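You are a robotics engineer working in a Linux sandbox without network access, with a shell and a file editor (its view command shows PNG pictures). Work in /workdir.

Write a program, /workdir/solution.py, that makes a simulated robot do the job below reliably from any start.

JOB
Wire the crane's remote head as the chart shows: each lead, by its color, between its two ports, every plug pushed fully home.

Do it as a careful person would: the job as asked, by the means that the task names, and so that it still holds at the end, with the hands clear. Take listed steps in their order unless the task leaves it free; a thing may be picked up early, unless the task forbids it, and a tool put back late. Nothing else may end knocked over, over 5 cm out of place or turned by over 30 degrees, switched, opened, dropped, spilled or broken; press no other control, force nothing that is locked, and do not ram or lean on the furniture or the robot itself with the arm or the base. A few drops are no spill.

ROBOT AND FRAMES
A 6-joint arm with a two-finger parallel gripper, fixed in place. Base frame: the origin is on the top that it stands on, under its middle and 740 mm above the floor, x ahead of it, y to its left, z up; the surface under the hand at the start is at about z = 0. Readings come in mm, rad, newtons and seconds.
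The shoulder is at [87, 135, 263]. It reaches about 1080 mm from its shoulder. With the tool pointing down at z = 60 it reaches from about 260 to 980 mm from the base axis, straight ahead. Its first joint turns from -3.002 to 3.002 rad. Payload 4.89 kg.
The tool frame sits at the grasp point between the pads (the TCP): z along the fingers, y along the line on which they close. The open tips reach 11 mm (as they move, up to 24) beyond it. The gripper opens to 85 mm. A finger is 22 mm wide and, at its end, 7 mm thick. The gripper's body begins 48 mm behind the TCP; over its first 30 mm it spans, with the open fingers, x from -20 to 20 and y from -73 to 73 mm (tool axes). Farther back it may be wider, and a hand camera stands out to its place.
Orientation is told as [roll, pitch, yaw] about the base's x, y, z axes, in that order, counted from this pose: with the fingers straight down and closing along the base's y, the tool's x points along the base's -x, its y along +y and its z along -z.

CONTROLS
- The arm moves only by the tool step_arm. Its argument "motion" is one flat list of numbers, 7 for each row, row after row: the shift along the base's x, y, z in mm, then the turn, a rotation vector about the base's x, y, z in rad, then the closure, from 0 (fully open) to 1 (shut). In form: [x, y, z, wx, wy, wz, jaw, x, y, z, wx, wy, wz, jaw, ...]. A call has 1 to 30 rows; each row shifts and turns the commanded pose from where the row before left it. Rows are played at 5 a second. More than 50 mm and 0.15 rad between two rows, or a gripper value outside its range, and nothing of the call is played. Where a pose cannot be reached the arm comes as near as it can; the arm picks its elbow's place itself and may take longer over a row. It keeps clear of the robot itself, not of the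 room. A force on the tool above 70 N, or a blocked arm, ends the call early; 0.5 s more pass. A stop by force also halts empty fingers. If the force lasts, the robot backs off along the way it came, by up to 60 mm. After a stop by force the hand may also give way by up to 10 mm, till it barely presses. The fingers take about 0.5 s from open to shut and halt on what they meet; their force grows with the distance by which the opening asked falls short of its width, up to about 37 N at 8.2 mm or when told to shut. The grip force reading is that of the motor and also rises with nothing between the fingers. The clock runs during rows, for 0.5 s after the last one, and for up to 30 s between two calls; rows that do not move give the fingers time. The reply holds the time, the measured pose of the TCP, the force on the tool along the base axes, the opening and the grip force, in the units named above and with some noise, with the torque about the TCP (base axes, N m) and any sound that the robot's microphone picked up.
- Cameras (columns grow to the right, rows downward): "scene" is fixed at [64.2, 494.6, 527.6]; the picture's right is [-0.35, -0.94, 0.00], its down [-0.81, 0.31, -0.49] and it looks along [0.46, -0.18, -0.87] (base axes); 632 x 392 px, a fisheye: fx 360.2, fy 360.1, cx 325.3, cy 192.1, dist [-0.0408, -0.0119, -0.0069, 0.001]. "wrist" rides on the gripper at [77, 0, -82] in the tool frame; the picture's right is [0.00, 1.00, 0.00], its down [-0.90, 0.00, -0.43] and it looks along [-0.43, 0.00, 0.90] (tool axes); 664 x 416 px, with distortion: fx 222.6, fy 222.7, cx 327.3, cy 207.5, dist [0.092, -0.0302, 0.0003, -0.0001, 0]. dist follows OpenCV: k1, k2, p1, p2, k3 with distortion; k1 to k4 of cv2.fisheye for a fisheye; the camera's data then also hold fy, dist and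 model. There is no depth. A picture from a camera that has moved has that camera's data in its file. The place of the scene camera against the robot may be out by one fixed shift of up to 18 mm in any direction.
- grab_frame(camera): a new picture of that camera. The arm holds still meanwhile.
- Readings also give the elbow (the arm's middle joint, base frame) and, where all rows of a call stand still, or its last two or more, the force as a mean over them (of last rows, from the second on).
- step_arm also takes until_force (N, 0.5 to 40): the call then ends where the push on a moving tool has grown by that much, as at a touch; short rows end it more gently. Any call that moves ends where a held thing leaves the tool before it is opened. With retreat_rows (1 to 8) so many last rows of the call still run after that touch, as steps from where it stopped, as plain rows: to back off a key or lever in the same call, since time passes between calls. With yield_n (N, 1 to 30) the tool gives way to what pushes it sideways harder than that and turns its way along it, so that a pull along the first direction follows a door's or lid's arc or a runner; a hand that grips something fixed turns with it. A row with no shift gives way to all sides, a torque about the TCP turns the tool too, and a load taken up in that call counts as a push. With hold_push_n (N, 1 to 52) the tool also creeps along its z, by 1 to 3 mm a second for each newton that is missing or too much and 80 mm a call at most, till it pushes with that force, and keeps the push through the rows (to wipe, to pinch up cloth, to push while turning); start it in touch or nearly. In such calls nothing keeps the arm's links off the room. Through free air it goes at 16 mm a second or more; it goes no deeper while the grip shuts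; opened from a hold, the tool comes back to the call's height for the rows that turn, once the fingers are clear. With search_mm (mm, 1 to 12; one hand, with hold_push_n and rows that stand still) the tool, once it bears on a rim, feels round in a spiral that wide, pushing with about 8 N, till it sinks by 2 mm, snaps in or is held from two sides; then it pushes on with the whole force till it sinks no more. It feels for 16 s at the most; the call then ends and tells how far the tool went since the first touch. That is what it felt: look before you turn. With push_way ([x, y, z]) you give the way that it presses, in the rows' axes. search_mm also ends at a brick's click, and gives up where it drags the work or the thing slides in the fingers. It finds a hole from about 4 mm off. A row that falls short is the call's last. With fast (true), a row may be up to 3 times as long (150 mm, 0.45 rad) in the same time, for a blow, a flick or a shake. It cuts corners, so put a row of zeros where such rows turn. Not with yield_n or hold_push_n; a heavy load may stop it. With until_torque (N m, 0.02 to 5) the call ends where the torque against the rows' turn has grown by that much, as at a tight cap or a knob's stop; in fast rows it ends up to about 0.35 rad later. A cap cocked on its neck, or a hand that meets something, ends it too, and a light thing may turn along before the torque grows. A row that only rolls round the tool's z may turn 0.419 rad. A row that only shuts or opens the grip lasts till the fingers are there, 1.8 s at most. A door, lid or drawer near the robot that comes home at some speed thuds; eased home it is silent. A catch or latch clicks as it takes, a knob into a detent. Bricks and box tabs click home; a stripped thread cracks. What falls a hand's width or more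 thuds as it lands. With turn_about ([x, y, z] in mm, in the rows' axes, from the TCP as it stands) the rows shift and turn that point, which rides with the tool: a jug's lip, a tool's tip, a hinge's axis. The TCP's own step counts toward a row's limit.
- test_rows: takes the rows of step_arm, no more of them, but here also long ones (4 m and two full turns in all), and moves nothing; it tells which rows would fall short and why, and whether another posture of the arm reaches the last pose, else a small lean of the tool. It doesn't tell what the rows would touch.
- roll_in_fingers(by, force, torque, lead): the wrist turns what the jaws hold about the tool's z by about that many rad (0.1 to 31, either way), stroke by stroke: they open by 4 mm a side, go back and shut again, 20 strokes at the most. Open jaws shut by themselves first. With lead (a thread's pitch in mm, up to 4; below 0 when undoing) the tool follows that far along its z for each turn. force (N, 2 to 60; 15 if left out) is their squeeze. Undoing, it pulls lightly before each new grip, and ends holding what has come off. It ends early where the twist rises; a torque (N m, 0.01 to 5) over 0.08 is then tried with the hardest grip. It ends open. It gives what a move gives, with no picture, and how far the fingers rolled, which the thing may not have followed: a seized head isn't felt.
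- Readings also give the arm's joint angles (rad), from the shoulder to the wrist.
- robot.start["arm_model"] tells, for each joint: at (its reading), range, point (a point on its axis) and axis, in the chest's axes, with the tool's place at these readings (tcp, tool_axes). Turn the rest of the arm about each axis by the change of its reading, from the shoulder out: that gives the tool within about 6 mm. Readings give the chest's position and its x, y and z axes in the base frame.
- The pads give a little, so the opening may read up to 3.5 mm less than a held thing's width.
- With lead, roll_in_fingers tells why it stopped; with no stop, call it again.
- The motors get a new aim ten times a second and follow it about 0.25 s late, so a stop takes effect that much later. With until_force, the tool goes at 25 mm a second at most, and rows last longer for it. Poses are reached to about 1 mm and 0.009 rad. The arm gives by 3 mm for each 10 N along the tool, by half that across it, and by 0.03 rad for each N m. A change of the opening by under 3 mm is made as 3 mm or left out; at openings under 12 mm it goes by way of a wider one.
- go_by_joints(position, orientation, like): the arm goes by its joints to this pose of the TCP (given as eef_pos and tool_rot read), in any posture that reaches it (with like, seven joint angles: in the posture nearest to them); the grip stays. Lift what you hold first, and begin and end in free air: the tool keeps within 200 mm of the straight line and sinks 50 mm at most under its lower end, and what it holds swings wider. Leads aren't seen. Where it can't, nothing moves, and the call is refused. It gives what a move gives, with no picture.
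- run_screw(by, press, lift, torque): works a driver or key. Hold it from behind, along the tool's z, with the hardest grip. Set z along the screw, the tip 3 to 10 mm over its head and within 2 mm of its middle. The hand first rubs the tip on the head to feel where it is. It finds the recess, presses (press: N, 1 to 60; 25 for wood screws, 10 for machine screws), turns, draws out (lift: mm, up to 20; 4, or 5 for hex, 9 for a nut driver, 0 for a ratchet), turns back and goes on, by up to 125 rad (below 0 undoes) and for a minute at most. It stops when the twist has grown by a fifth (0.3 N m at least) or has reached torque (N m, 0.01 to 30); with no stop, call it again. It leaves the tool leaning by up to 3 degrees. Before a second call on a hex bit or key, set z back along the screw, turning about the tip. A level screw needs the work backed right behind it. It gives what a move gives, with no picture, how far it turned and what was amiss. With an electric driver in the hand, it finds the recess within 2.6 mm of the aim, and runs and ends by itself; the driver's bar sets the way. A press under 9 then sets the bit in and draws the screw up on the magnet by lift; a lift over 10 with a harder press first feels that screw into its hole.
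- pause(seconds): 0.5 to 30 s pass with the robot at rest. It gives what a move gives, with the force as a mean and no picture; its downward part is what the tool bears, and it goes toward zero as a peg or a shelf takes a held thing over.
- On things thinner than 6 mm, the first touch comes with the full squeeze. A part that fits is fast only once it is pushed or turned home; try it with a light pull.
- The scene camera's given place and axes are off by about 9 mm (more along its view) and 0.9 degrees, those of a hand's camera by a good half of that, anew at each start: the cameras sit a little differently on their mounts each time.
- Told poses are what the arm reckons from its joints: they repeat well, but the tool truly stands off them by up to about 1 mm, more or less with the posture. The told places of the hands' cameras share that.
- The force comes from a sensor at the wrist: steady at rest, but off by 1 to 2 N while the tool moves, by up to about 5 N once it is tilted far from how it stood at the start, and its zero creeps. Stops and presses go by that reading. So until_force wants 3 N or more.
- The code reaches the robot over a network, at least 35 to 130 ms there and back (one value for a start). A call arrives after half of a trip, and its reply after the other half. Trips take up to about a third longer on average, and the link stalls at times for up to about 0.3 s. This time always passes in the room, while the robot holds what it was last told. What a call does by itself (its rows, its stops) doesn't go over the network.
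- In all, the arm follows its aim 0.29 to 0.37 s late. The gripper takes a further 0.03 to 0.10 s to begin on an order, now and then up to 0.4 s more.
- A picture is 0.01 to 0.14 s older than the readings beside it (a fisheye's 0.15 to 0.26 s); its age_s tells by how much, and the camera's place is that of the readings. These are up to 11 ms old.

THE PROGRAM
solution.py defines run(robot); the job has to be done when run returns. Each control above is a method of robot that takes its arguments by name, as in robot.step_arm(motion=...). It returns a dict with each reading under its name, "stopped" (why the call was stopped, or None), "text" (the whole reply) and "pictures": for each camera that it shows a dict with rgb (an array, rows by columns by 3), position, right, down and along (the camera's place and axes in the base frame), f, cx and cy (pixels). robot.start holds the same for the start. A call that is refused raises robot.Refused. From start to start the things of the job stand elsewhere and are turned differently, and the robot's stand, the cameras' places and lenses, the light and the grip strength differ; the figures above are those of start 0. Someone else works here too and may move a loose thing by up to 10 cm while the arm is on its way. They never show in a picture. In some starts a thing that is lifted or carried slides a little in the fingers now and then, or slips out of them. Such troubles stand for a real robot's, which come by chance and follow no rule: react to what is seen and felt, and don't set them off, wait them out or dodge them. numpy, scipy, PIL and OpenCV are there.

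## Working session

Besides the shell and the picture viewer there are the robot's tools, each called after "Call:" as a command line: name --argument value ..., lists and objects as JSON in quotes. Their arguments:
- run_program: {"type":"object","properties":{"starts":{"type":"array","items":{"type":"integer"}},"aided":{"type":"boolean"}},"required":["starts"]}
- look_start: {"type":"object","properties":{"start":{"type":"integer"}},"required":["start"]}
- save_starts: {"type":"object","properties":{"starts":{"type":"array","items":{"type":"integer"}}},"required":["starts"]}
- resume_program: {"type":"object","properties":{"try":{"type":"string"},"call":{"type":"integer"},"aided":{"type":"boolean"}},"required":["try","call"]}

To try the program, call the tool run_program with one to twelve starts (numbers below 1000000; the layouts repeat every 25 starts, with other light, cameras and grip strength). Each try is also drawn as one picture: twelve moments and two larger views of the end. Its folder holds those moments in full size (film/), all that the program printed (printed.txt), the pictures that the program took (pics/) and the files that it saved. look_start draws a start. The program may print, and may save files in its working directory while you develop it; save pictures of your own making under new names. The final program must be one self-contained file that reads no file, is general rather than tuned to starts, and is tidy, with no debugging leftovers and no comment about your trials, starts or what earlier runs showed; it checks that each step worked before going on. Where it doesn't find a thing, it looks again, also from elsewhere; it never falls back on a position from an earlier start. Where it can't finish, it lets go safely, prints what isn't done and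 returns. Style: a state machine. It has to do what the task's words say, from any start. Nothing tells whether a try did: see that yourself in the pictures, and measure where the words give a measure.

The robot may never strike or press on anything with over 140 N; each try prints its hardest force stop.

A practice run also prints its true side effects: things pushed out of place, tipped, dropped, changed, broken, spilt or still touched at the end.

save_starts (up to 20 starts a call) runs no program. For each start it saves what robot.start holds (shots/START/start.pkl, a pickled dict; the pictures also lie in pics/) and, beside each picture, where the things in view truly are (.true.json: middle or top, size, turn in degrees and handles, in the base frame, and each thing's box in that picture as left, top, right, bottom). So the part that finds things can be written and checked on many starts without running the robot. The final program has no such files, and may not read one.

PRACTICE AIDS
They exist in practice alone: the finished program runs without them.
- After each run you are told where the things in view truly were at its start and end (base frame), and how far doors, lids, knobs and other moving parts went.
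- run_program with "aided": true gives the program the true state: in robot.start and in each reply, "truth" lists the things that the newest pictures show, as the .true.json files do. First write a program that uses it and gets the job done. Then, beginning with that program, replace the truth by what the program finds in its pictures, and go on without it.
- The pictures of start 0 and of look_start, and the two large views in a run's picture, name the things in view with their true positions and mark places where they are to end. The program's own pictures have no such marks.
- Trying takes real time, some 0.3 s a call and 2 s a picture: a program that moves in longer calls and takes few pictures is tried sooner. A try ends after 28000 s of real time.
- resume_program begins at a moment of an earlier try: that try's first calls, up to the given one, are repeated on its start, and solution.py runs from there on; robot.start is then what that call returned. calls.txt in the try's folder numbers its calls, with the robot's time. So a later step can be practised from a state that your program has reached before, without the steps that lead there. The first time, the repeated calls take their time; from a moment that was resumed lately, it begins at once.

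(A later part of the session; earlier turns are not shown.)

```bash
cd /workdir && cat dev/p7*.py
```

```text
# ---------------------------------------------------------------- the job

LOOKOUTS = [  # two rounds of place, yaw and lean
    [((520, 0, 520), 70, 0), ((520, 0, 520), 0, 10), ((520, 0, 520), -80, 25), ((450, -30, 520), -120, 25)],
    [((450, -450, 520), -100, 10), ((620, -200, 520), -40, 0), ((650, 300, 520), 0, 0), ((480, 420, 520), 30, 10)]]
ROW_VIEWS = [(70, 140, 140, 0, 50), (-110, 140, 140, 0, 50), (-290, 140, 140, 0, 50)]  # u, v, z, turn and lean
PORT_VIEWS = [(-270, 70, 110, -35, 45), (-230, 70, 110, 40, 45), (-200, 130, 120, 85, 5), (-110, 45, 125, 0, 10),
              (-40, 130, 120, -85, 5), (10, 70, 110, -40, 45), (20, 70, 110, 35, 45)]
PLUG_VIEWS = [(30, 62, -15), (30, -62, -15), (-75, 0, 0)]  # ahead of the plug, beside it, and lean
LEAD_VIEWS = [(0, 0), (0, 70), (70, 30), (-70, 30)]  # u and v from its middle
MAIN_SPOTS = [(-290, 130), (-110, 150), (70, 130)]
MORE_SPOTS = [(-200, 300), (0, 300), (-430, 130), (210, 130), (-400, 300), (160, 300)]
ORDER = ("red", "white", "green", "blue")
MOST_TRIES, MOST_CLEARINGS, MOST_REGRASPS, MOST_TROUBLES = 16, 6, 3, 6
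PLUGGING_FOULING, CABLE_FOULING, MOVING_FOULING = 160.0, 500.0, 1500.0  # the most, in cubic mm
SURE_MATCH, LEAST_MATCH = 0.68, 0.5
LEAST_RIG_SCORE = 0.25
CARRY_HEIGHT, HANGING_HEIGHT, LANE_LENGTH = 68.0, 400.0, 280.0
LEAD_SPAN, DRAWN_SPAN = 490.0, 340.0
SEATED_BLUR = 50.0  # seen from above, a seated plug passes for a loose one up to this far from it
BROAD_GRIP = 27.0  # N, on the broad white plug while it is pushed in
ASTRIDE_OPENING = 12.5
MOST_PULL = 6.0  # N, on a lead while it is carried
TIPPING_ROLL = np.radians(55)
GIVE = 2.7  # N for each mm that the arm and the pads give under a push
SQUEEZE, SQUEEZE_TRAVEL = 4.5, 8.2  # N for each mm that the fingers are asked past a thing, up to that many mm


class State(Enum):
    FIND_DEVICES = auto()
    MEASURE_PORTS = auto()
    SURVEY = auto()
    CHOOSE = auto()
    INSPECT = auto()
    FIND_CABLE = auto()
    GRASP = auto()
    TIP = auto()
    PARK = auto()
    CARRY = auto()
    INSERT = auto()
    PUT_DOWN = auto()
    PUT_BACK = auto()
    CHECK_PORT = auto()
    PRESS_HOME = auto()
    CHECK_ALL = auto()
    RECOVER = auto()
    FINISH = auto()
    END = auto()


def among(plug, others):
    return any(other.colour == plug.colour and np.linalg.norm(plug.centre - other.centre) < 12 for other in others)


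class Job:
    """The state machine: each state is the method of its name, which gives the next state."""

    def __init__(self, robot):
        self.arm = Arm(robot)
        self.rig = None
        self.seated = set()
        self.tries, self.misses = Counter(), Counter()
        self.overviews, self.surveys, self.close_ups, self.spots = [], [], [], []
        self.found = {}  # what may be plugs, by colour and number of surveys
        self.mistaken, self.awkward = [], []  # what was no plug, and plugs that can't be plugged in as they lie
        self.snagged = set()
        self.plug = self.port = None  # with no port, the plug is only moved aside
        self.seen = self.chosen = self.held = None
        self.overhead = False

    def step(self, state):
        try:
            return getattr(self, state.name.lower())()
        except (self.arm.robot.Refused, ValueError, cv2.error) as trouble:
            print(f"{state.name} failed: {trouble}")
            self.tries["troubles"] += 1
            return State.RECOVER if self.tries["troubles"] <= MOST_TROUBLES else State.END

    # ---- getting about

    @property
    def outward(self):
        return heading(self.rig.inward + np.pi)

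    def travel(self, place, angles, **options):
        """Goes to a pose, by way of open air where the straight way comes near the devices; False if it can't."""
        arm, rig = self.arm, self.rig
        opening = max(arm.opening, FULL_OPENING * (1 - arm.closure))
        ends = [np.r_[arm.aim, arm.angles], np.r_[place, np.pad(angles, (0, 3 - len(angles)))]]
        rooms = [clearance(rig, end[:3], end[3:], opening) for end in ends]
        if rooms[1] < min(-5, rooms[0]):
            return False
        for distance in (0, 60, 100, 140, 190, 260):
            vias = [end + np.r_[max(0, distance - rig.local(end[:3])[1]) * self.outward, 0, 0, 0] for end in ends]
            way = [ends[0], *vias, ends[1]]
            poses = np.concatenate([np.linspace(one, other, 12) for one, other in zip(way, way[1:])])
            if all(clearance(rig, pose[:3], pose[3:], opening) > min(8.5, *rooms) - 0.5 for pose in poses):
                break
        return all(arm.move(goal[:3], goal[3:], **options) for before, goal in zip(way, way[1:])
                   if np.abs(goal - before).max() > 1e-6)

    def survey_from(self, eye, yaw, lean):
        """Takes a picture from as near that place as the hand can safely go."""
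        angles = (self.arm.yaw_near(yaw, eye) if abs(yaw - self.arm.free_yaw(eye)) > WRIST_RANGE else yaw, lean)
        place = within_reach(eye - turned(*angles) @ TOOL_DOWN @ CAMERA_PLACE, angles)
        place[2] = max(place[2], 70)
        self.arm.closure = 0.0
        for _ in range(80):
            if clearance(self.rig, place, angles, FULL_OPENING) > 10:
                break
            place = place + 3 * self.outward + 3 * UP * (place[2] < DEVICE_TOP + 25)
        self.travel(place, angles)
        return Survey(self.arm.look(), self.rig)

    def survey_over(self, u, v, height=260):
        eye = self.rig.point(u, v, height)
        return self.survey_from(eye, self.arm.yaw_near(self.rig.inward + np.pi, eye), np.radians(-15))

    def survey_round(self, point, yaw):
        self.close_ups = [self.survey_from(point + turned(yaw) @ [ahead, side, 160], yaw, np.radians(lean))
                          for ahead, side, lean in PLUG_VIEWS]

    def rise(self, height=110.0):
        if self.arm.place[2] < height - 2:
            self.arm.shift((height - self.arm.place[2]) * UP, step=20)

    # ---- the devices

    def find_devices(self):
        """Looks round from high up, then makes sure of the row from in front of it."""
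        arm = self.arm
        self.rig = None
        self.tries["devices"] += 1
        if self.tries["devices"] > 4:
            return State.FINISH
        self.rise(520)
        for place, yaw, lean in LOOKOUTS[1 - self.tries["devices"] % 2]:
            arm.move(place, np.radians([yaw, lean]))
            self.overviews.append(arm.look())
        rig, score = find_rig(self.overviews[-8:])
        for _ in range(3):
            if score < LEAST_RIG_SCORE:
                break
            views = []
            for place in (rig.point(-160, 220, 480), rig.point(20, 200, 460)):
                angles = (arm.yaw_near(rig.inward, place), np.radians(15))
                arm.move(within_reach(place, angles), angles)
                views.append(arm.look())
            guess, (rig, score) = rig, find_rig(views)
            if score > LEAST_RIG_SCORE and np.linalg.norm(rig.origin - guess.origin) < 80:
                self.rig = rig
                return State.MEASURE_PORTS
        return State.FIND_DEVICES

    def measure_ports(self):
        arm, views = self.arm, []
        for poses, margins in ((ROW_VIEWS, (40, 12)), (PORT_VIEWS, (10, 4))):
            for u, v, z, turn, lean in poses:
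                place = self.rig.point(u, v, z)
                arm.move(place, (arm.yaw_near(self.rig.inward, place) + np.radians(turn), np.radians(lean)))
                views.append(arm.look())
            for margin in margins:
                self.rig, seen = fit_rig(views, self.rig, arm.mount, margin)
            if len(set(seen)) < 5:
                arm.mount[:] = 0
                arm.move(arm.aim + 100 * self.outward, (arm.angles[0], 0.0))
                return State.FIND_DEVICES
        return State.SURVEY

    def is_seated(self, port, survey):
        found = refine(seated_plug(self.rig, port), [survey], (3, 3, 0, 0.05, 0))
        u, v, _ = self.rig.local(found.centre)
        return found.match > LEAST_MATCH and abs(u - port.u) < 6 and -10 < v - BODY_LENGTH / 2 < 5

    def looks_seated(self, port):
        """Looks down along the front at the port, a little from the side."""
        return self.is_seated(port, self.survey_over(port.u + 70 * np.sign(-110 - port.u), 25, 200))

    def check_port(self):
        if self.looks_seated(self.port) or self.feels_home(self.port):
            self.seated.add(self.port)
        return State.SURVEY

    def check_all(self):
        """Looks at each port that was filled, and feels for any plug that doesn't show in it."""
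        self.arm.heard.discard("pop")
        self.seated = {port for port in PORTS
                       if port in self.seated and (self.looks_seated(port) or self.feels_home(port))}
        return State.SURVEY if self.unfinished() else State.FINISH

    # ---- choosing a plug

    def open_ports(self, colour):
        return [port for port in PORTS if port.colour == colour and port not in self.seated]

    def anchors(self, colour):
        return [seated_plug(self.rig, port).centre for port in self.seated if port.colour == colour]

    def unfinished(self):
        return [colour for colour in ORDER if self.open_ports(colour) and self.tries[colour] < MOST_TRIES]

    def loose_plugs(self, colour, least=LEAST_MATCH):
        """The lead's plugs that lie on the table, the one nearest to the row first."""
        key = colour, len(self.surveys)
        if key not in self.found:
            self.found[key] = find_plugs(colour, self.surveys, self.rig)
        plugs = [plug for plug in self.found[key] if plug.match > least and not among(plug, self.mistaken)
                 and all(SEATED_BLUR < np.linalg.norm(plug.centre - anchor) < LEAD_SPAN
                         for anchor in self.anchors(colour))]
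        return sorted(plugs[:len(self.open_ports(colour))], key=lambda plug: self.rig.local(plug.centre)[1])

    def mates(self, plug):
        """The plug at the lead's other end, if it is loose and seen."""
        return [other for other in self.loose_plugs(plug.colour) if not among(other, [plug])]

    def in_way_of(self, colour):
        """The loose plugs of other leads that lie in this lead's bend, or where its loop will come to lie."""
        return [plug for other in self.unfinished() if other != colour for plug in self.loose_plugs(other)
                if in_loop(self.rig, colour, plug.centre) or in_bight(self.loose_plugs(colour), plug.centre)]

    def survey(self):
        if "pop" in self.arm.heard:
            return State.CHECK_ALL
        if not self.unfinished():
            return State.PRESS_HOME
        u = self.rig.local(self.arm.place)[0]
        self.surveys = [self.survey_over(*spot) for spot in (MAIN_SPOTS if u < -110 else MAIN_SPOTS[::-1])]
        self.found, self.spots, self.awkward = {}, list(MORE_SPOTS), []
        return State.CHOOSE

    def search(self, colour):
        """Looks from more and more places, until the lead's loose plugs are found; gives those not awkward."""
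        ports = self.open_ports(colour)
        self.spots.sort(key=lambda spot: -abs(spot[0] - ports[0].u))
        while len(self.loose_plugs(colour, SURE_MATCH)) < len(ports) and self.spots:
            self.surveys.append(self.survey_over(*self.spots.pop()))
        return [plug for plug in self.loose_plugs(colour) if not among(plug, self.awkward)]

    def choose(self):
        """Picks the next plug. A lead once begun is finished, as two half-plugged leads wind round each other."""
        begun = [colour for colour in self.unfinished() if self.anchors(colour)]
        colours = sorted(begun or self.unfinished(), key=lambda colour: len(self.in_way_of(colour)))
        self.port, self.overhead = None, False
        for colour in colours:
            plugs = self.search(colour)
            if begun and colour in self.snagged:
                self.snagged.remove(colour)
                self.plug = self.likely_stretch(colour)
                return State.FIND_CABLE
            if plugs and self.in_way_of(colour) and self.tries["clearing", colour] < MOST_CLEARINGS:
                self.tries["clearing", colour] += 1
                return self.clear_away(self.in_way_of(colour)[0])
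            if plugs:
                return self.aim_for_port(*self.first_end(plugs))
        return self.stir(colours)

    def clear_away(self, plug):
        """Sets out to park the whole lead of a plug that is in the way, or else to move it a little."""
        plugs = self.search(plug.colour)
        self.overhead = bool(plugs and not self.anchors(plug.colour))
        self.plug = self.first_end(plugs)[0] if self.overhead else plug
        return State.INSPECT if plugs else State.FIND_CABLE

    def stir(self, colours):
        """With no plug ready to go in: moves an awkward one, or draws a hidden one out by its cable."""
        missing = [colour for colour in colours if not self.loose_plugs(colour)]
        filled = {port for colour in missing for port in self.open_ports(colour) if self.feels_home(port)}
        self.seated |= filled
        options = self.awkward[::-1] + [self.likely_stretch(colour) for colour in missing if not filled]
        if not options:
            return State.SURVEY
        self.plug = options[self.tries["moves"] % len(options)]
        self.tries.update(["moves", ("moves", self.plug.colour)])
        if isinstance(self.plug, Stretch):
            self.mistaken = []
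            return State.FIND_CABLE
        return State.INSPECT if self.tries["moves", self.plug.colour] % 3 else State.FIND_CABLE

    def likely_stretch(self, colour):
        """Where to look for a lead's cable: out from its seated plug, or else along the row; elsewhere each time."""
        count = self.tries[colour]
        places = [anchor + (80 + 60 * (count % 3)) * self.outward for anchor in self.anchors(colour)]
        places = places or [self.rig.point(*spot) for spot in MAIN_SPOTS + MORE_SPOTS]
        return Stretch(colour, places[count % len(places)], 0.0)

    def is_hooked(self, inner, outer):
        """Whether a lead runs round another one so that only a lift by its outer plug draws it free."""
        u, v, _ = self.rig.local(np.mean([plug.centre - 65 * heading(plug.yaw) for plug in (inner, outer)], 0))
        on_top = dict.fromkeys((inner, outer))
        for along, out in LEAD_VIEWS:
            survey = self.survey_over(u + along, v + out, 165)
            on_top.update({plug: starts_on_top(plug, survey) for plug in on_top if on_top[plug] is None})
            if None not in on_top.values():
                break
        return bool(on_top[outer] and not on_top[inner])

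    def first_end(self, plugs):
        """The plug by which to take a lead, and whether the lead is hooked round another one."""
        hooked = len(plugs) == 2 and self.is_hooked(*plugs)
        return plugs[-1 if hooked != (plugs[0].colour in self.snagged) else 0], hooked

    def aim_for_port(self, plug, hooked):
        """Picks the port that keeps the lead's bend, and whether the lead must first be lifted clear."""
< truncated lines 306-471 >
...le)
                    - 0.4 * (spot - start) @ axes[:, 0] * (not by_cable)
                    + 10 * max(0, (150 if by_cable else 90) - v) + 2 * max(0, v - 260) + 5 * max(0, abs(u + 110) - 330)
                    + self.strain(place, angles) + homeward * np.linalg.norm(spot - home)
                    + sum(50 * max(0, np.linalg.norm(spot - anchor) - slack) for anchor, slack in tethers)
                    + sum(400 * (np.prod((np.array([start, spot]) - mate.centre) @ mate.axes[:, 1]) < 0)
                          + 10 * max(0, 45 - np.linalg.norm(spot - mate.centre)) for mate in mates)
                    + sum(300 * in_loop(rig, loop, spot - 20 * self.outward) for loop in loops))

        return min((start + distance * heading(turn) for distance in (30, 45, 60, 80, 100, 125, 150, 180, 220)
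                    for turn in np.arange(20) * np.pi / 10), key=drawback)

    def laying_angles(self, yaw, roll):
        """The hand's angles for laying the plug down, turned toward yaw as far as the wrist allows."""
        middle = self.arm.free_yaw(self.arm.place)
        return np.clip(yaw, middle - WRIST_RANGE, middle + WRIST_RANGE), self.held.lean, roll

    def lay(self, spot, angles, height):
        """Carries what the fingers hold at a height over the table, and sets it on a spot."""
        arm = self.arm
        self.tries["laid", self.plug.colour] += 1
        arm.closure = 1.0
        arm.shift(max(0, height + 25 - arm.place[2]) * UP + 3 * self.outward, step=6)
        self.travel(self.resting_place(spot, angles) + height * UP, angles, step=10, until_force=MOST_PULL)
        arm.move(self.resting_place(self.held_centre(), arm.angles), step=4, until_force=6)

    def put_down(self):
        """Lays what the fingers hold on a clear spot; the plug of a begun lead is turned toward its port."""
        arm, by_cable = self.arm, isinstance(self.plug, Stretch)
        if not self.port:
            self.misses[self.chosen.kind] -= 1
        if arm.opening > 3 or by_cable:
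            yaw = arm.angles[0]
            if self.anchors(self.plug.colour) and not by_cable:
                yaw += np.clip(self.held.yaw + self.swing() - yaw, -0.8, 0.8)
            angles = self.laying_angles(yaw, self.held.roll)
            self.lay(self.clear_spot(angles), angles, 18 if arm.place[2] < 45 else 55)
        return self.let_go()

    def put_back(self):
        """Lays a plug where it was taken from, as its lead has slack for that."""
        if self.arm.opening > 3:
            self.lay(self.plug.centre, (self.held.yaw, self.held.lean, self.held.roll), 40)
        return self.let_go()

    def drawn_out(self, angles):
        """A clear spot for the held plug, so far out from its seated mate that the lead lies open."""
        anchor = self.anchors(self.plug.colour)[0] * [1, 1, 0]
        area = np.stack(np.meshgrid(*[np.arange(-36, 37, 3)] * 2, [3]), -1).reshape(-1, 3)
        turns = np.radians(np.arange(-40, 41, 10))

        def spot(turn):
            return anchor + DRAWN_SPAN * heading(self.rig.inward + np.pi + turn)

        return spot(min(turns, key=lambda turn: covered(spot(turn) + area, self.surveys).sum() + 40 * abs(turn)
                        + self.strain(self.resting_place(spot(turn), angles), angles)))

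    def tip(self):
        """Rolls a plug that lay on its side onto a face; a begun lead is drawn out, lest its twist roll it back."""
        arm, side = self.arm, self.loop_side()
        self.tries["tips"] += 1
        way = (-1) ** self.tries["tips"] * np.sign(np.cos(self.held.yaw - self.plug.yaw))
        yaw = self.held.yaw + (self.swing() + side * 0.75 * np.pi) * abs(side)
        for turn, roll in product((0.0, -0.6 * side or 0.6), (way * TIPPING_ROLL, -way * TIPPING_ROLL)):
            angles = self.laying_angles(yaw + turn, roll)
            spot = self.drawn_out(angles) if side else self.clear_spot(angles)
            if not self.strain(self.resting_place(spot, angles), angles):
                self.misses[self.chosen.kind] -= 1
                self.lay(spot, angles, 55)
                arm.set_opening(arm.opening + 8)
                arm.shift(35 * arm.axes[:, 2], step=5)
                return self.let_go()
        return State.PUT_DOWN

    def let_go(self):
        self.arm.set_opening(self.chosen.opening)
        self.rise()
        return State.SURVEY

    # ---- lifting a lead clear

    def lane(self, end, angles, yaw):
        """Where to dangle a lead so as to pay it out along yaw toward end, and what speaks against that place."""
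        wanted = np.r_[end[:2], HANGING_HEIGHT] - LANE_LENGTH * heading(yaw)
        area = np.stack(np.meshgrid(*[np.arange(-80, 81, 4)] * 2, [3 - HANGING_HEIGHT]), -1).reshape(-1, 3)
        place = within_reach(wanted, angles)
        return place, 4 * np.linalg.norm(place - wanted) + 0.2 * covered(place + area, self.surveys).sum()

    def way_overhead(self, end, angles, yaw, bulge=0.0):
        """Poses that lift the whole lead clear of the others and pay it out along yaw toward end."""
        u, v, _ = self.rig.local(self.arm.aim)
        top, hanging = self.rig.point(u, max(v, 160), HANGING_HEIGHT), self.lane(end, angles, yaw)[0]
        return [(within_reach(top, self.arm.angles), self.arm.angles), (hanging, angles),
                (within_reach((hanging + end) / 2 + 50 * UP + bulge * self.outward, angles), angles)]

    def draw_along(self, way):
        """Carries the plug through the poses; False if it slips out or its lead snags."""
        self.snagged.discard(self.plug.colour)
        for pose in way:
            arrived = self.travel(*pose, step=20, until_force=MOST_PULL)
            if self.arm.opening < min(self.plug.section) - 2:
                return False
            if not arrived:
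                self.snagged.add(self.plug.colour)
                return False
        return True

    def parking_pose(self, spot, yaw):
        """The hand's pose that lays the held plug on a spot, pointing along yaw."""
        angles = (self.arm.yaw_near(yaw + self.held.yaw - self.plug.yaw, spot), self.held.lean, self.held.roll)
        return self.resting_place(spot, angles), angles

    def parking_drawback(self, spot, yaw):
        place, angles = self.parking_pose(spot, yaw)
        hanging, drawback = self.lane(place, angles, yaw)
        strip = np.stack(np.meshgrid(np.arange(-200, 45, 4), np.arange(-36, 37, 4), [3]), -1).reshape(-1, 3)
        u, v, _ = self.rig.local(np.array([spot, hanging])).T
        home = np.mean([port.u for port in self.open_ports(self.plug.colour)])
        return (drawback + 0.5 * covered(spot + strip @ turned(yaw).T, self.surveys).sum()
                + self.strain(place, angles) + 15 * abs(angles[0] - self.arm.angles[0])
                + 500 * (abs(angles[0] - self.arm.free_yaw(spot)) > WRIST_RANGE - 0.5)
                + np.sum(3 * np.maximum(0, abs(v - 310) - 25) + 0.3 * abs(u - home)))

    def park(self):
        """Lifts the held lead out of the others and lays it along the row, beyond where the loops will lie."""
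        arm, rig = self.arm, self.rig
        options = [(rig.point(u, v), rig.inward + np.radians(turn)) for u, v, turn
                   in product(range(-450, 151, 50), (270, 310, 350), (-105, -90, -75, 75, 90, 105))]
        spot, yaw = min(options, key=lambda option: self.parking_drawback(*option))
        place, angles = self.parking_pose(spot, yaw)
        self.misses[self.chosen.kind] -= 1
        arm.shift((CARRY_HEIGHT - self.plug.centre[2]) * UP, step=15)
        if not self.draw_along(self.way_overhead(place, angles, yaw, 110) + [(place + 25 * UP, angles)]):
            return State.PUT_BACK
        arm.move(place, step=4, until_force=6)
        return self.let_go()

    # ---- plugging in

    def holding_pose(self, hold, gap, height=PORT_HEIGHT):
        """The hand's pose that brings a plug, held so, before its port, gap short of home."""
        centre = seated_plug(self.rig, self.port, gap).centre + (height - PORT_HEIGHT) * UP
        angles = (hold.yaw + self.swing(), hold.lean, hold.roll)
        return centre - turned(*angles) @ hold.offset, angles

    def gap(self):
        """How far the held plug is from home."""
        return self.rig.local(self.held_centre())[1] - BODY_LENGTH / 2

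    def carry(self):
        arm, colour = self.arm, self.plug.colour
        arm.shift((CARRY_HEIGHT - self.plug.centre[2]) * UP, step=15)
        way = [self.holding_pose(self.held, 70, CARRY_HEIGHT),
               self.holding_pose(self.held, NOSES[colour][0] + 14, PORT_HEIGHT + 14)]
        if self.overhead:
            yaw = min(self.rig.inward + np.radians(np.arange(-60, 61, 10)),
                      key=lambda yaw: 60 * abs(yaw - self.rig.inward) + self.lane(*way[0], yaw)[1])
            way = self.way_overhead(*way[0], yaw) + way
        if not self.draw_along(way):
            return State.PUT_BACK
        return State.INSERT if self.holds() and not self.needs_regrasp() else State.PUT_DOWN

    def needs_regrasp(self):
        """A keyed plug that was taken aslant would wedge, so it is laid before its port and taken anew."""
        colour = self.plug.colour
        return colour != "red" and self.chosen.roll != 0 and self.tries["laid", colour] < MOST_REGRASPS

    def at_rim(self):
        return self.gap() > NOSES[self.port.colour][0] - 2.8

    def nudge(self, rest):
        """Goes a short step toward the port; gives the push, counted from the force at rest."""
        self.arm.play([np.r_[-2.5 * self.outward, 0, 0, 0], np.zeros(6), np.zeros(6)])
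        return (self.arm.force - rest) @ self.outward

    @property
    def snapped(self):
        return "snap" in self.arm.heard

    def grip_to_push(self):
        excess = self.arm.reading["grip_force"] - BROAD_GRIP
        if self.plug.colour == "white" and excess > 0:
            self.arm.set_opening(self.plug.section[0] - SQUEEZE_TRAVEL + excess / SQUEEZE)

    def push_home(self, rest):
        """Pushes on in short steps till the plug has snapped in and is home, or is stopped before."""
        for _ in range(14):
            before = self.gap()
            push = self.nudge(rest)
            on_rim = before - self.gap() < 0.55 and self.at_rim()
            if push > 19 or push > 9 and (self.snapped or on_rim) or self.gap() < -3:
                break

    def press(self, rows, force, **options):
        """Plays rows under a steady push toward the port."""
        arm = self.arm
        arm.play(rows, hold_push_n=force, push_way=(-self.outward).tolist(), **options)
        arm.aim, arm.aim_axes, arm.angles = arm.place, arm.axes, arm.measured_angles()

    def rock(self):
        """Rocks a wedged plug up and down about its tip, pushing all the while."""
        self.arm.set_opening(0)
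        for way in (1, -1, -1, 1) * 3:
            if self.snapped or self.gap() < -7:
                break
            tip = self.held_centre() - (BODY_LENGTH / 2 + NOSES[self.port.colour][0]) * self.outward
            rows = [np.r_[0, 0, 0, way * np.radians(2) * heading(self.rig.angle)]] * 4
            self.press(rows, 18, turn_about=(tip - self.arm.place).tolist())
        if self.snapped:
            self.press(np.zeros((3, 6)), 15)

    def insert(self):
        """Pushes the plug in; feels round for the hole if it meets the rim, and rocks it if it wedges."""
        arm, gap = self.arm, NOSES[self.port.colour][0] + 4
        arm.move(*self.holding_pose(self.held, gap), step=10)
        arm.shift(seated_plug(self.rig, self.port, gap).centre - self.held_centre())
        self.grip_to_push()
        arm.heard.discard("snap")
        rest = arm.force
        self.push_home(rest)
        if not self.snapped and self.at_rim():
            arm.move(arm.place + self.outward)
            self.press(np.zeros((3, 6)), 10, search_mm=5)
            if not self.snapped:
                self.push_home(rest)
        if not self.snapped and not self.at_rim():
            self.rock()
        if not self.snapped:
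            arm.move(arm.place + 25 * self.outward, step=6)
            return State.PUT_DOWN
        self.misses[self.chosen.kind] -= 1
        self.release(rest)
        return State.CHECK_PORT

    def release(self, rest):
        """Eases the push on a seated plug, opens the fingers and lifts the hand."""
        arm = self.arm
        arm.shift(self.outward * max(0.0, (arm.force - rest) @ self.outward - 3) / GIVE)
        arm.set_opening(arm.opening + 14)
        self.rise()

    def feels_home(self, port):
        """Pushes the port's plug to a firm stop; where the fingers can't get there, it looks.

        The broad plug is pushed by its shoulders, with the fingers astride its cable, and the others in a grip.
        """
        arm, plug, broad = self.arm, seated_plug(self.rig, port), port.colour == "white"
        back = (BODY_LENGTH + FINGER_WIDTH) / 2 + 5 if broad else 4.0
        grasp = Grasp(plug, arm.yaw_near(self.rig.inward, plug.centre), 0.0, 0.0, back, 3.0, plug.section[0] + 14)
        arm.closure = 1 - grasp.opening / FULL_OPENING
        if not (self.travel(grasp.place + 50 * UP, grasp.angles) and arm.move(grasp.place, step=8, until_force=5)):
            self.rise()
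            return self.looks_seated(port)
        rest = arm.force
        arm.set_opening(ASTRIDE_OPENING if broad else 0)
        firm = (broad or arm.opening > plug.section[0] - 2.5) and any(self.nudge(rest) > 17 for _ in range(8))
        self.release(rest)
        return firm

    def press_home(self):
        """Pushes each seated plug once more, as the work on the others may have drawn it back a little."""
        self.seated = {port for port in PORTS if port in self.seated and self.feels_home(port)}
        return State.CHECK_ALL

    # ---- ending

    def recover(self):
        """After a state has failed: sets down what the fingers hold and takes the job up again."""
        arm = self.arm
        arm.aim, arm.aim_axes, arm.angles = arm.place, arm.axes, arm.measured_angles()
        if arm.reading["grip_force"] > 10 and self.held:
            arm.move(self.resting_place(self.held_centre(), arm.angles), step=4, until_force=6)
            self.let_go()
        if self.tries["troubles"] >= MOST_TROUBLES:
            return State.FINISH
        return State.SURVEY if self.surveys else State.FIND_DEVICES

    def finish(self):
        self.arm.set_opening(FULL_OPENING)
        if self.rig:
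            u, v, z = self.rig.local(self.arm.place)
            self.arm.move(self.rig.point(u, max(v, 180), max(z, 220)), (self.arm.angles[0], 0.0))
        return State.END


def run(robot):
    job, state = Job(robot), State.FIND_DEVICES
    while state is not State.END:
        state = job.step(state)
    missing = [f"{port.colour} plug in {port}" for port in PORTS if port not in job.seated]
    print("Not done: " + ", ".join(missing) if missing else "All eight plugs are home.")
```

```bash
cd /workdir && sed -n 300,475p dev/p7_job.py; kill $(ps -o ppid= -p 27282) 2>/dev/null; ps aux | grep -v grep | grep -E "sleep 10" | head
```

```text
        """The plug by which to take a lead, and whether the lead is hooked round another one."""
        hooked = len(plugs) == 2 and self.is_hooked(*plugs)
        return plugs[-1 if hooked != (plugs[0].colour in self.snagged) else 0], hooked

    def aim_for_port(self, plug, hooked):
        """Picks the port that keeps the lead's bend, and whether the lead must first be lifted clear."""
        colour, mates = plug.colour, self.mates(plug)
        apart = mates[0].centre - plug.centre if mates else np.zeros(3)
        left = plug.axes[:, 1] if np.linalg.norm(apart) < 130 else heading(self.rig.angle)
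        self.plug, self.port = plug, self.open_ports(colour)[-1 if apart @ left > 0 else 0]
        hemmed_in = any(in_loop(self.rig, port.colour, end.centre) for port in self.seated for end in [plug] + mates)
        self.overhead = not self.anchors(colour) and (
            hooked or hemmed_in or not mates or among(mates[0], self.awkward) or colour in self.snagged)
        return State.INSPECT

    # ---- taking a plug

    def loop_side(self):
        """To which side along the row the lead must bend from its seated plug; 0 if it has none."""
        return sum(np.sign(self.open_ports(port.colour)[0].u - port.u)
                   for port in self.seated if port.colour == self.plug.colour)

    def swing(self):
        """The turn that points the plug at its port and leaves the lead as a plain loop."""
        bias = self.loop_side() * np.radians(60)
        return wrap(self.rig.inward - self.plug.yaw + bias) - bias

    def grasps(self):
        if self.port:
            return list(plugging_grasps(self.plug, self.swing(), seated_plug(self.rig, self.port).centre))
        return list(moving_grasps(self.plug))

    def way_to_port(self, grasp):
        if not self.port:
            return []
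        hold = grasp.hold(grasp.place, turned(*grasp.angles))
        return [self.holding_pose(hold, 70, CARRY_HEIGHT), self.holding_pose(hold, 0)]

    def has_room(self, grasp):
        """Whether hand and arm keep clear of the devices, at the plug and at its port."""
        return (clearance(self.rig, grasp.place, grasp.angles, grasp.opening, self.seated) > 2.5
                and all(clearance(self.rig, *pose, grasp.plug.section[0]) > -1 for pose in self.way_to_port(grasp)))

    def best_grasp(self, options, most_fouling):
        """The best grasp that the arm can make and follow up, or None."""
        options = sorted(((grasp, drawback + 120 * self.misses[grasp.kind]) for grasp, drawback in options),
                         key=lambda option: option[1])
        barred = []
        while True:
            cost, best = np.inf, None
            for grasp, drawback in options:
                if (drawback < cost and tuple(grasp.angles) not in barred and self.has_room(grasp)
                        and (fouling := grasp.fouling(self.close_ups)) < most_fouling
                        and drawback + max(0, fouling - 60) < cost):
                    cost, best = drawback + max(0, fouling - 60), grasp
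            if not best or self.arm.reaches((best.place + 55 * UP, best.angles), (best.place, best.angles),
                                            *self.way_to_port(best)):
                return best
            barred.append(tuple(best.angles))

    def inspect(self):
        """Looks at the plug from three sides and plans the grasp."""
        plug, options = self.plug, self.grasps()
        self.survey_round(plug.centre, options[0][0].yaw if options else self.arm.yaw_near(plug.yaw, plug.centre))
        found = plug_at(plug.colour, plug.centre, self.close_ups)
        found = found and posed(found, self.close_ups)
        if not found or found.match < LEAST_MATCH + 0.05:
            self.mistaken.append(plug)
            self.awkward = [other for other in self.awkward if not among(other, [plug])]
            return State.CHOOSE
        self.seen, self.plug = found, found.flat() if found.on_side else found
        self.chosen = self.best_grasp(self.grasps(), PLUGGING_FOULING if self.port else MOVING_FOULING)
        if self.chosen:
            return State.GRASP
        self.awkward.append(plug)
        return State.CHOOSE if self.port or self.overhead else State.FIND_CABLE

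    def find_cable(self):
        """Plans to take the lead by its cable, near a plug that can't be taken."""
        plug = self.plug
        u, v, _ = self.rig.local(plug.centre)
        point = self.rig.point(u, max(v, 70), 0)
        self.survey_round(point, self.arm.yaw_near(self.rig.inward, point))
        stretches = [stretch for stretch in find_stretches(plug.colour, self.close_ups, self.rig, point)
                     if stretch.centre[2] < 15
                     or all(np.linalg.norm(stretch.centre - anchor) > 150 for anchor in self.anchors(plug.colour))]
        self.chosen = self.best_grasp(cable_grasps(stretches, plug.centre), CABLE_FOULING)
        if self.chosen:
            self.plug = self.chosen.plug
            return State.GRASP
        self.tries[plug.colour] += 1
        return State.SURVEY

    def look_again(self):
        """Corrects the grasp by a picture from just over the plug; False if the plug isn't as it was."""
        grasp, survey = self.chosen, Survey(self.arm.look(), self.rig)
        seen, reverse = (refine(replace(self.seen, yaw=self.seen.yaw + half), [survey], (2, 2, 0, 0.05, 0))
                         for half in (0, np.pi))
        if seen.match < max(LEAST_MATCH, reverse.match - 0.03) or np.linalg.norm(seen.centre - self.seen.centre) > 5:
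            self.tries["doubts"] += 1
            return self.tries["doubts"] % 3 == 0
        if not seen.on_side:
            self.plug = refine(grasp.plug, self.close_ups + [survey], (2, 2, 0, 0.05, 0))
            self.chosen = replace(grasp, plug=self.plug, yaw=grasp.yaw + wrap(self.plug.yaw - grasp.plug.yaw))
        return True

    def grasp(self):
        arm, grasp = self.arm, self.chosen
        by_cable = isinstance(self.plug, Stretch)
        arm.closure = 1 - grasp.opening / FULL_OPENING
        self.tries[self.plug.colour] += 1
        self.misses[grasp.kind] += 1
        if not (self.travel(grasp.place + 60 * UP, grasp.angles)
                and arm.move(grasp.place + 25 * UP, step=15, until_force=6) and (by_cable or self.look_again())):
            return self.let_go()
        grasp = self.chosen
        arm.move(grasp.place + 14 * UP, grasp.angles)
        if not arm.move(grasp.place, step=3, until_force=6):
            arm.shift(1.5 * UP)
        arm.set_opening(0)
        self.held = grasp.hold(arm.place, arm.axes)
        if arm.opening < 3 and not by_cable:
            return self.let_go()
        width, height = self.plug.section
        if self.overhead and not self.port and arm.opening > height - 2:
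            return State.PARK
        if width > height and height - 1 < arm.opening < (width + height) / 2:
            return State.TIP
        if self.port and arm.place[2] < grasp.place[2] + 4 and self.holds():
            return State.CARRY
        return State.PUT_DOWN

    def holds(self):
        """Whether the fingers hold the plug as it must go in; a round nose goes in at any roll."""
        width = self.plug.section[0]
        return width - 1.5 < self.arm.opening < width + (6.5 if self.plug.colour == "red" else 1.5)

    def held_centre(self):
        return self.arm.place + self.arm.axes @ self.held.offset

    # ---- laying down

    def resting_place(self, spot, angles):
        """Where the hand sets what it holds on the table at a spot."""
        axes, width = turned(*angles), self.arm.opening
        place = spot - axes @ self.held.offset
        by_fingers = finger_drop(axes, width + 8) + finger_reach(width) * axes[2, 2]
        by_plug = self.plug.section[1] / 2 - (axes @ self.held.offset)[2]
        return np.r_[place[:2], max(by_fingers, by_plug) + 1]

    def strain(self, place, angles):
        """What speaks against a pose: that it is hard to reach, or tight."""
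        room = clearance(self.rig, place, angles, self.chosen.opening, self.seated)
        return 20 * overreach(place, angles) + 40 * max(0, 12 - room)

    def clear_spot(self, angles):
        """A place near the held plug with room for the fingers and the hand, and in no lead's way."""
        rig, colour, start = self.rig, self.plug.colour, self.held_centre() * [1, 1, 0]
        by_cable = isinstance(self.plug, Stretch)
        axes = turned(angles[0] + self.plug.yaw - self.held.yaw)
        area = np.stack(np.meshgrid(np.arange(-18, 31, 3), np.arange(-30, 31, 3), [3]), -1).reshape(-1, 3) @ axes.T
        mates = [] if by_cable else self.mates(self.plug)
        loops = {port.colour for port in self.seated} - {colour}
        homeward = 0.5 * self.tries["laid", colour] * bool(self.anchors(colour) and not by_cable)
        home = rig.point(self.open_ports(colour)[0].u, 150)
        tethers = [(anchor, max(150, np.linalg.norm(start - anchor)) if by_cable else 250)
                   for anchor in self.anchors(colour)]

        def drawback(spot):
            (u, v, _), place = rig.local(spot), self.resting_place(spot, angles)
            return (3 * covered(spot + area, self.surveys + self.close_ups).sum()
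                    + abs(np.linalg.norm(spot - start) - 90 * by_cable)
                    - 0.4 * (spot - start) @ axes[:, 0] * (not by_cable)
                    + 10 * max(0, (150 if by_cable else 90) - v) + 2 * max(0, v - 260) + 5 * max(0, abs(u + 110) - 330)
                    + self.strain(place, angles) + homeward * np.linalg.norm(spot - home)
                    + sum(50 * max(0, np.linalg.norm(spot - anchor) - slack) for anchor, slack in tethers)
agent    27337  0.0  0.0   7696  3356 ?        S    17:18   0:00 sleep 10
```

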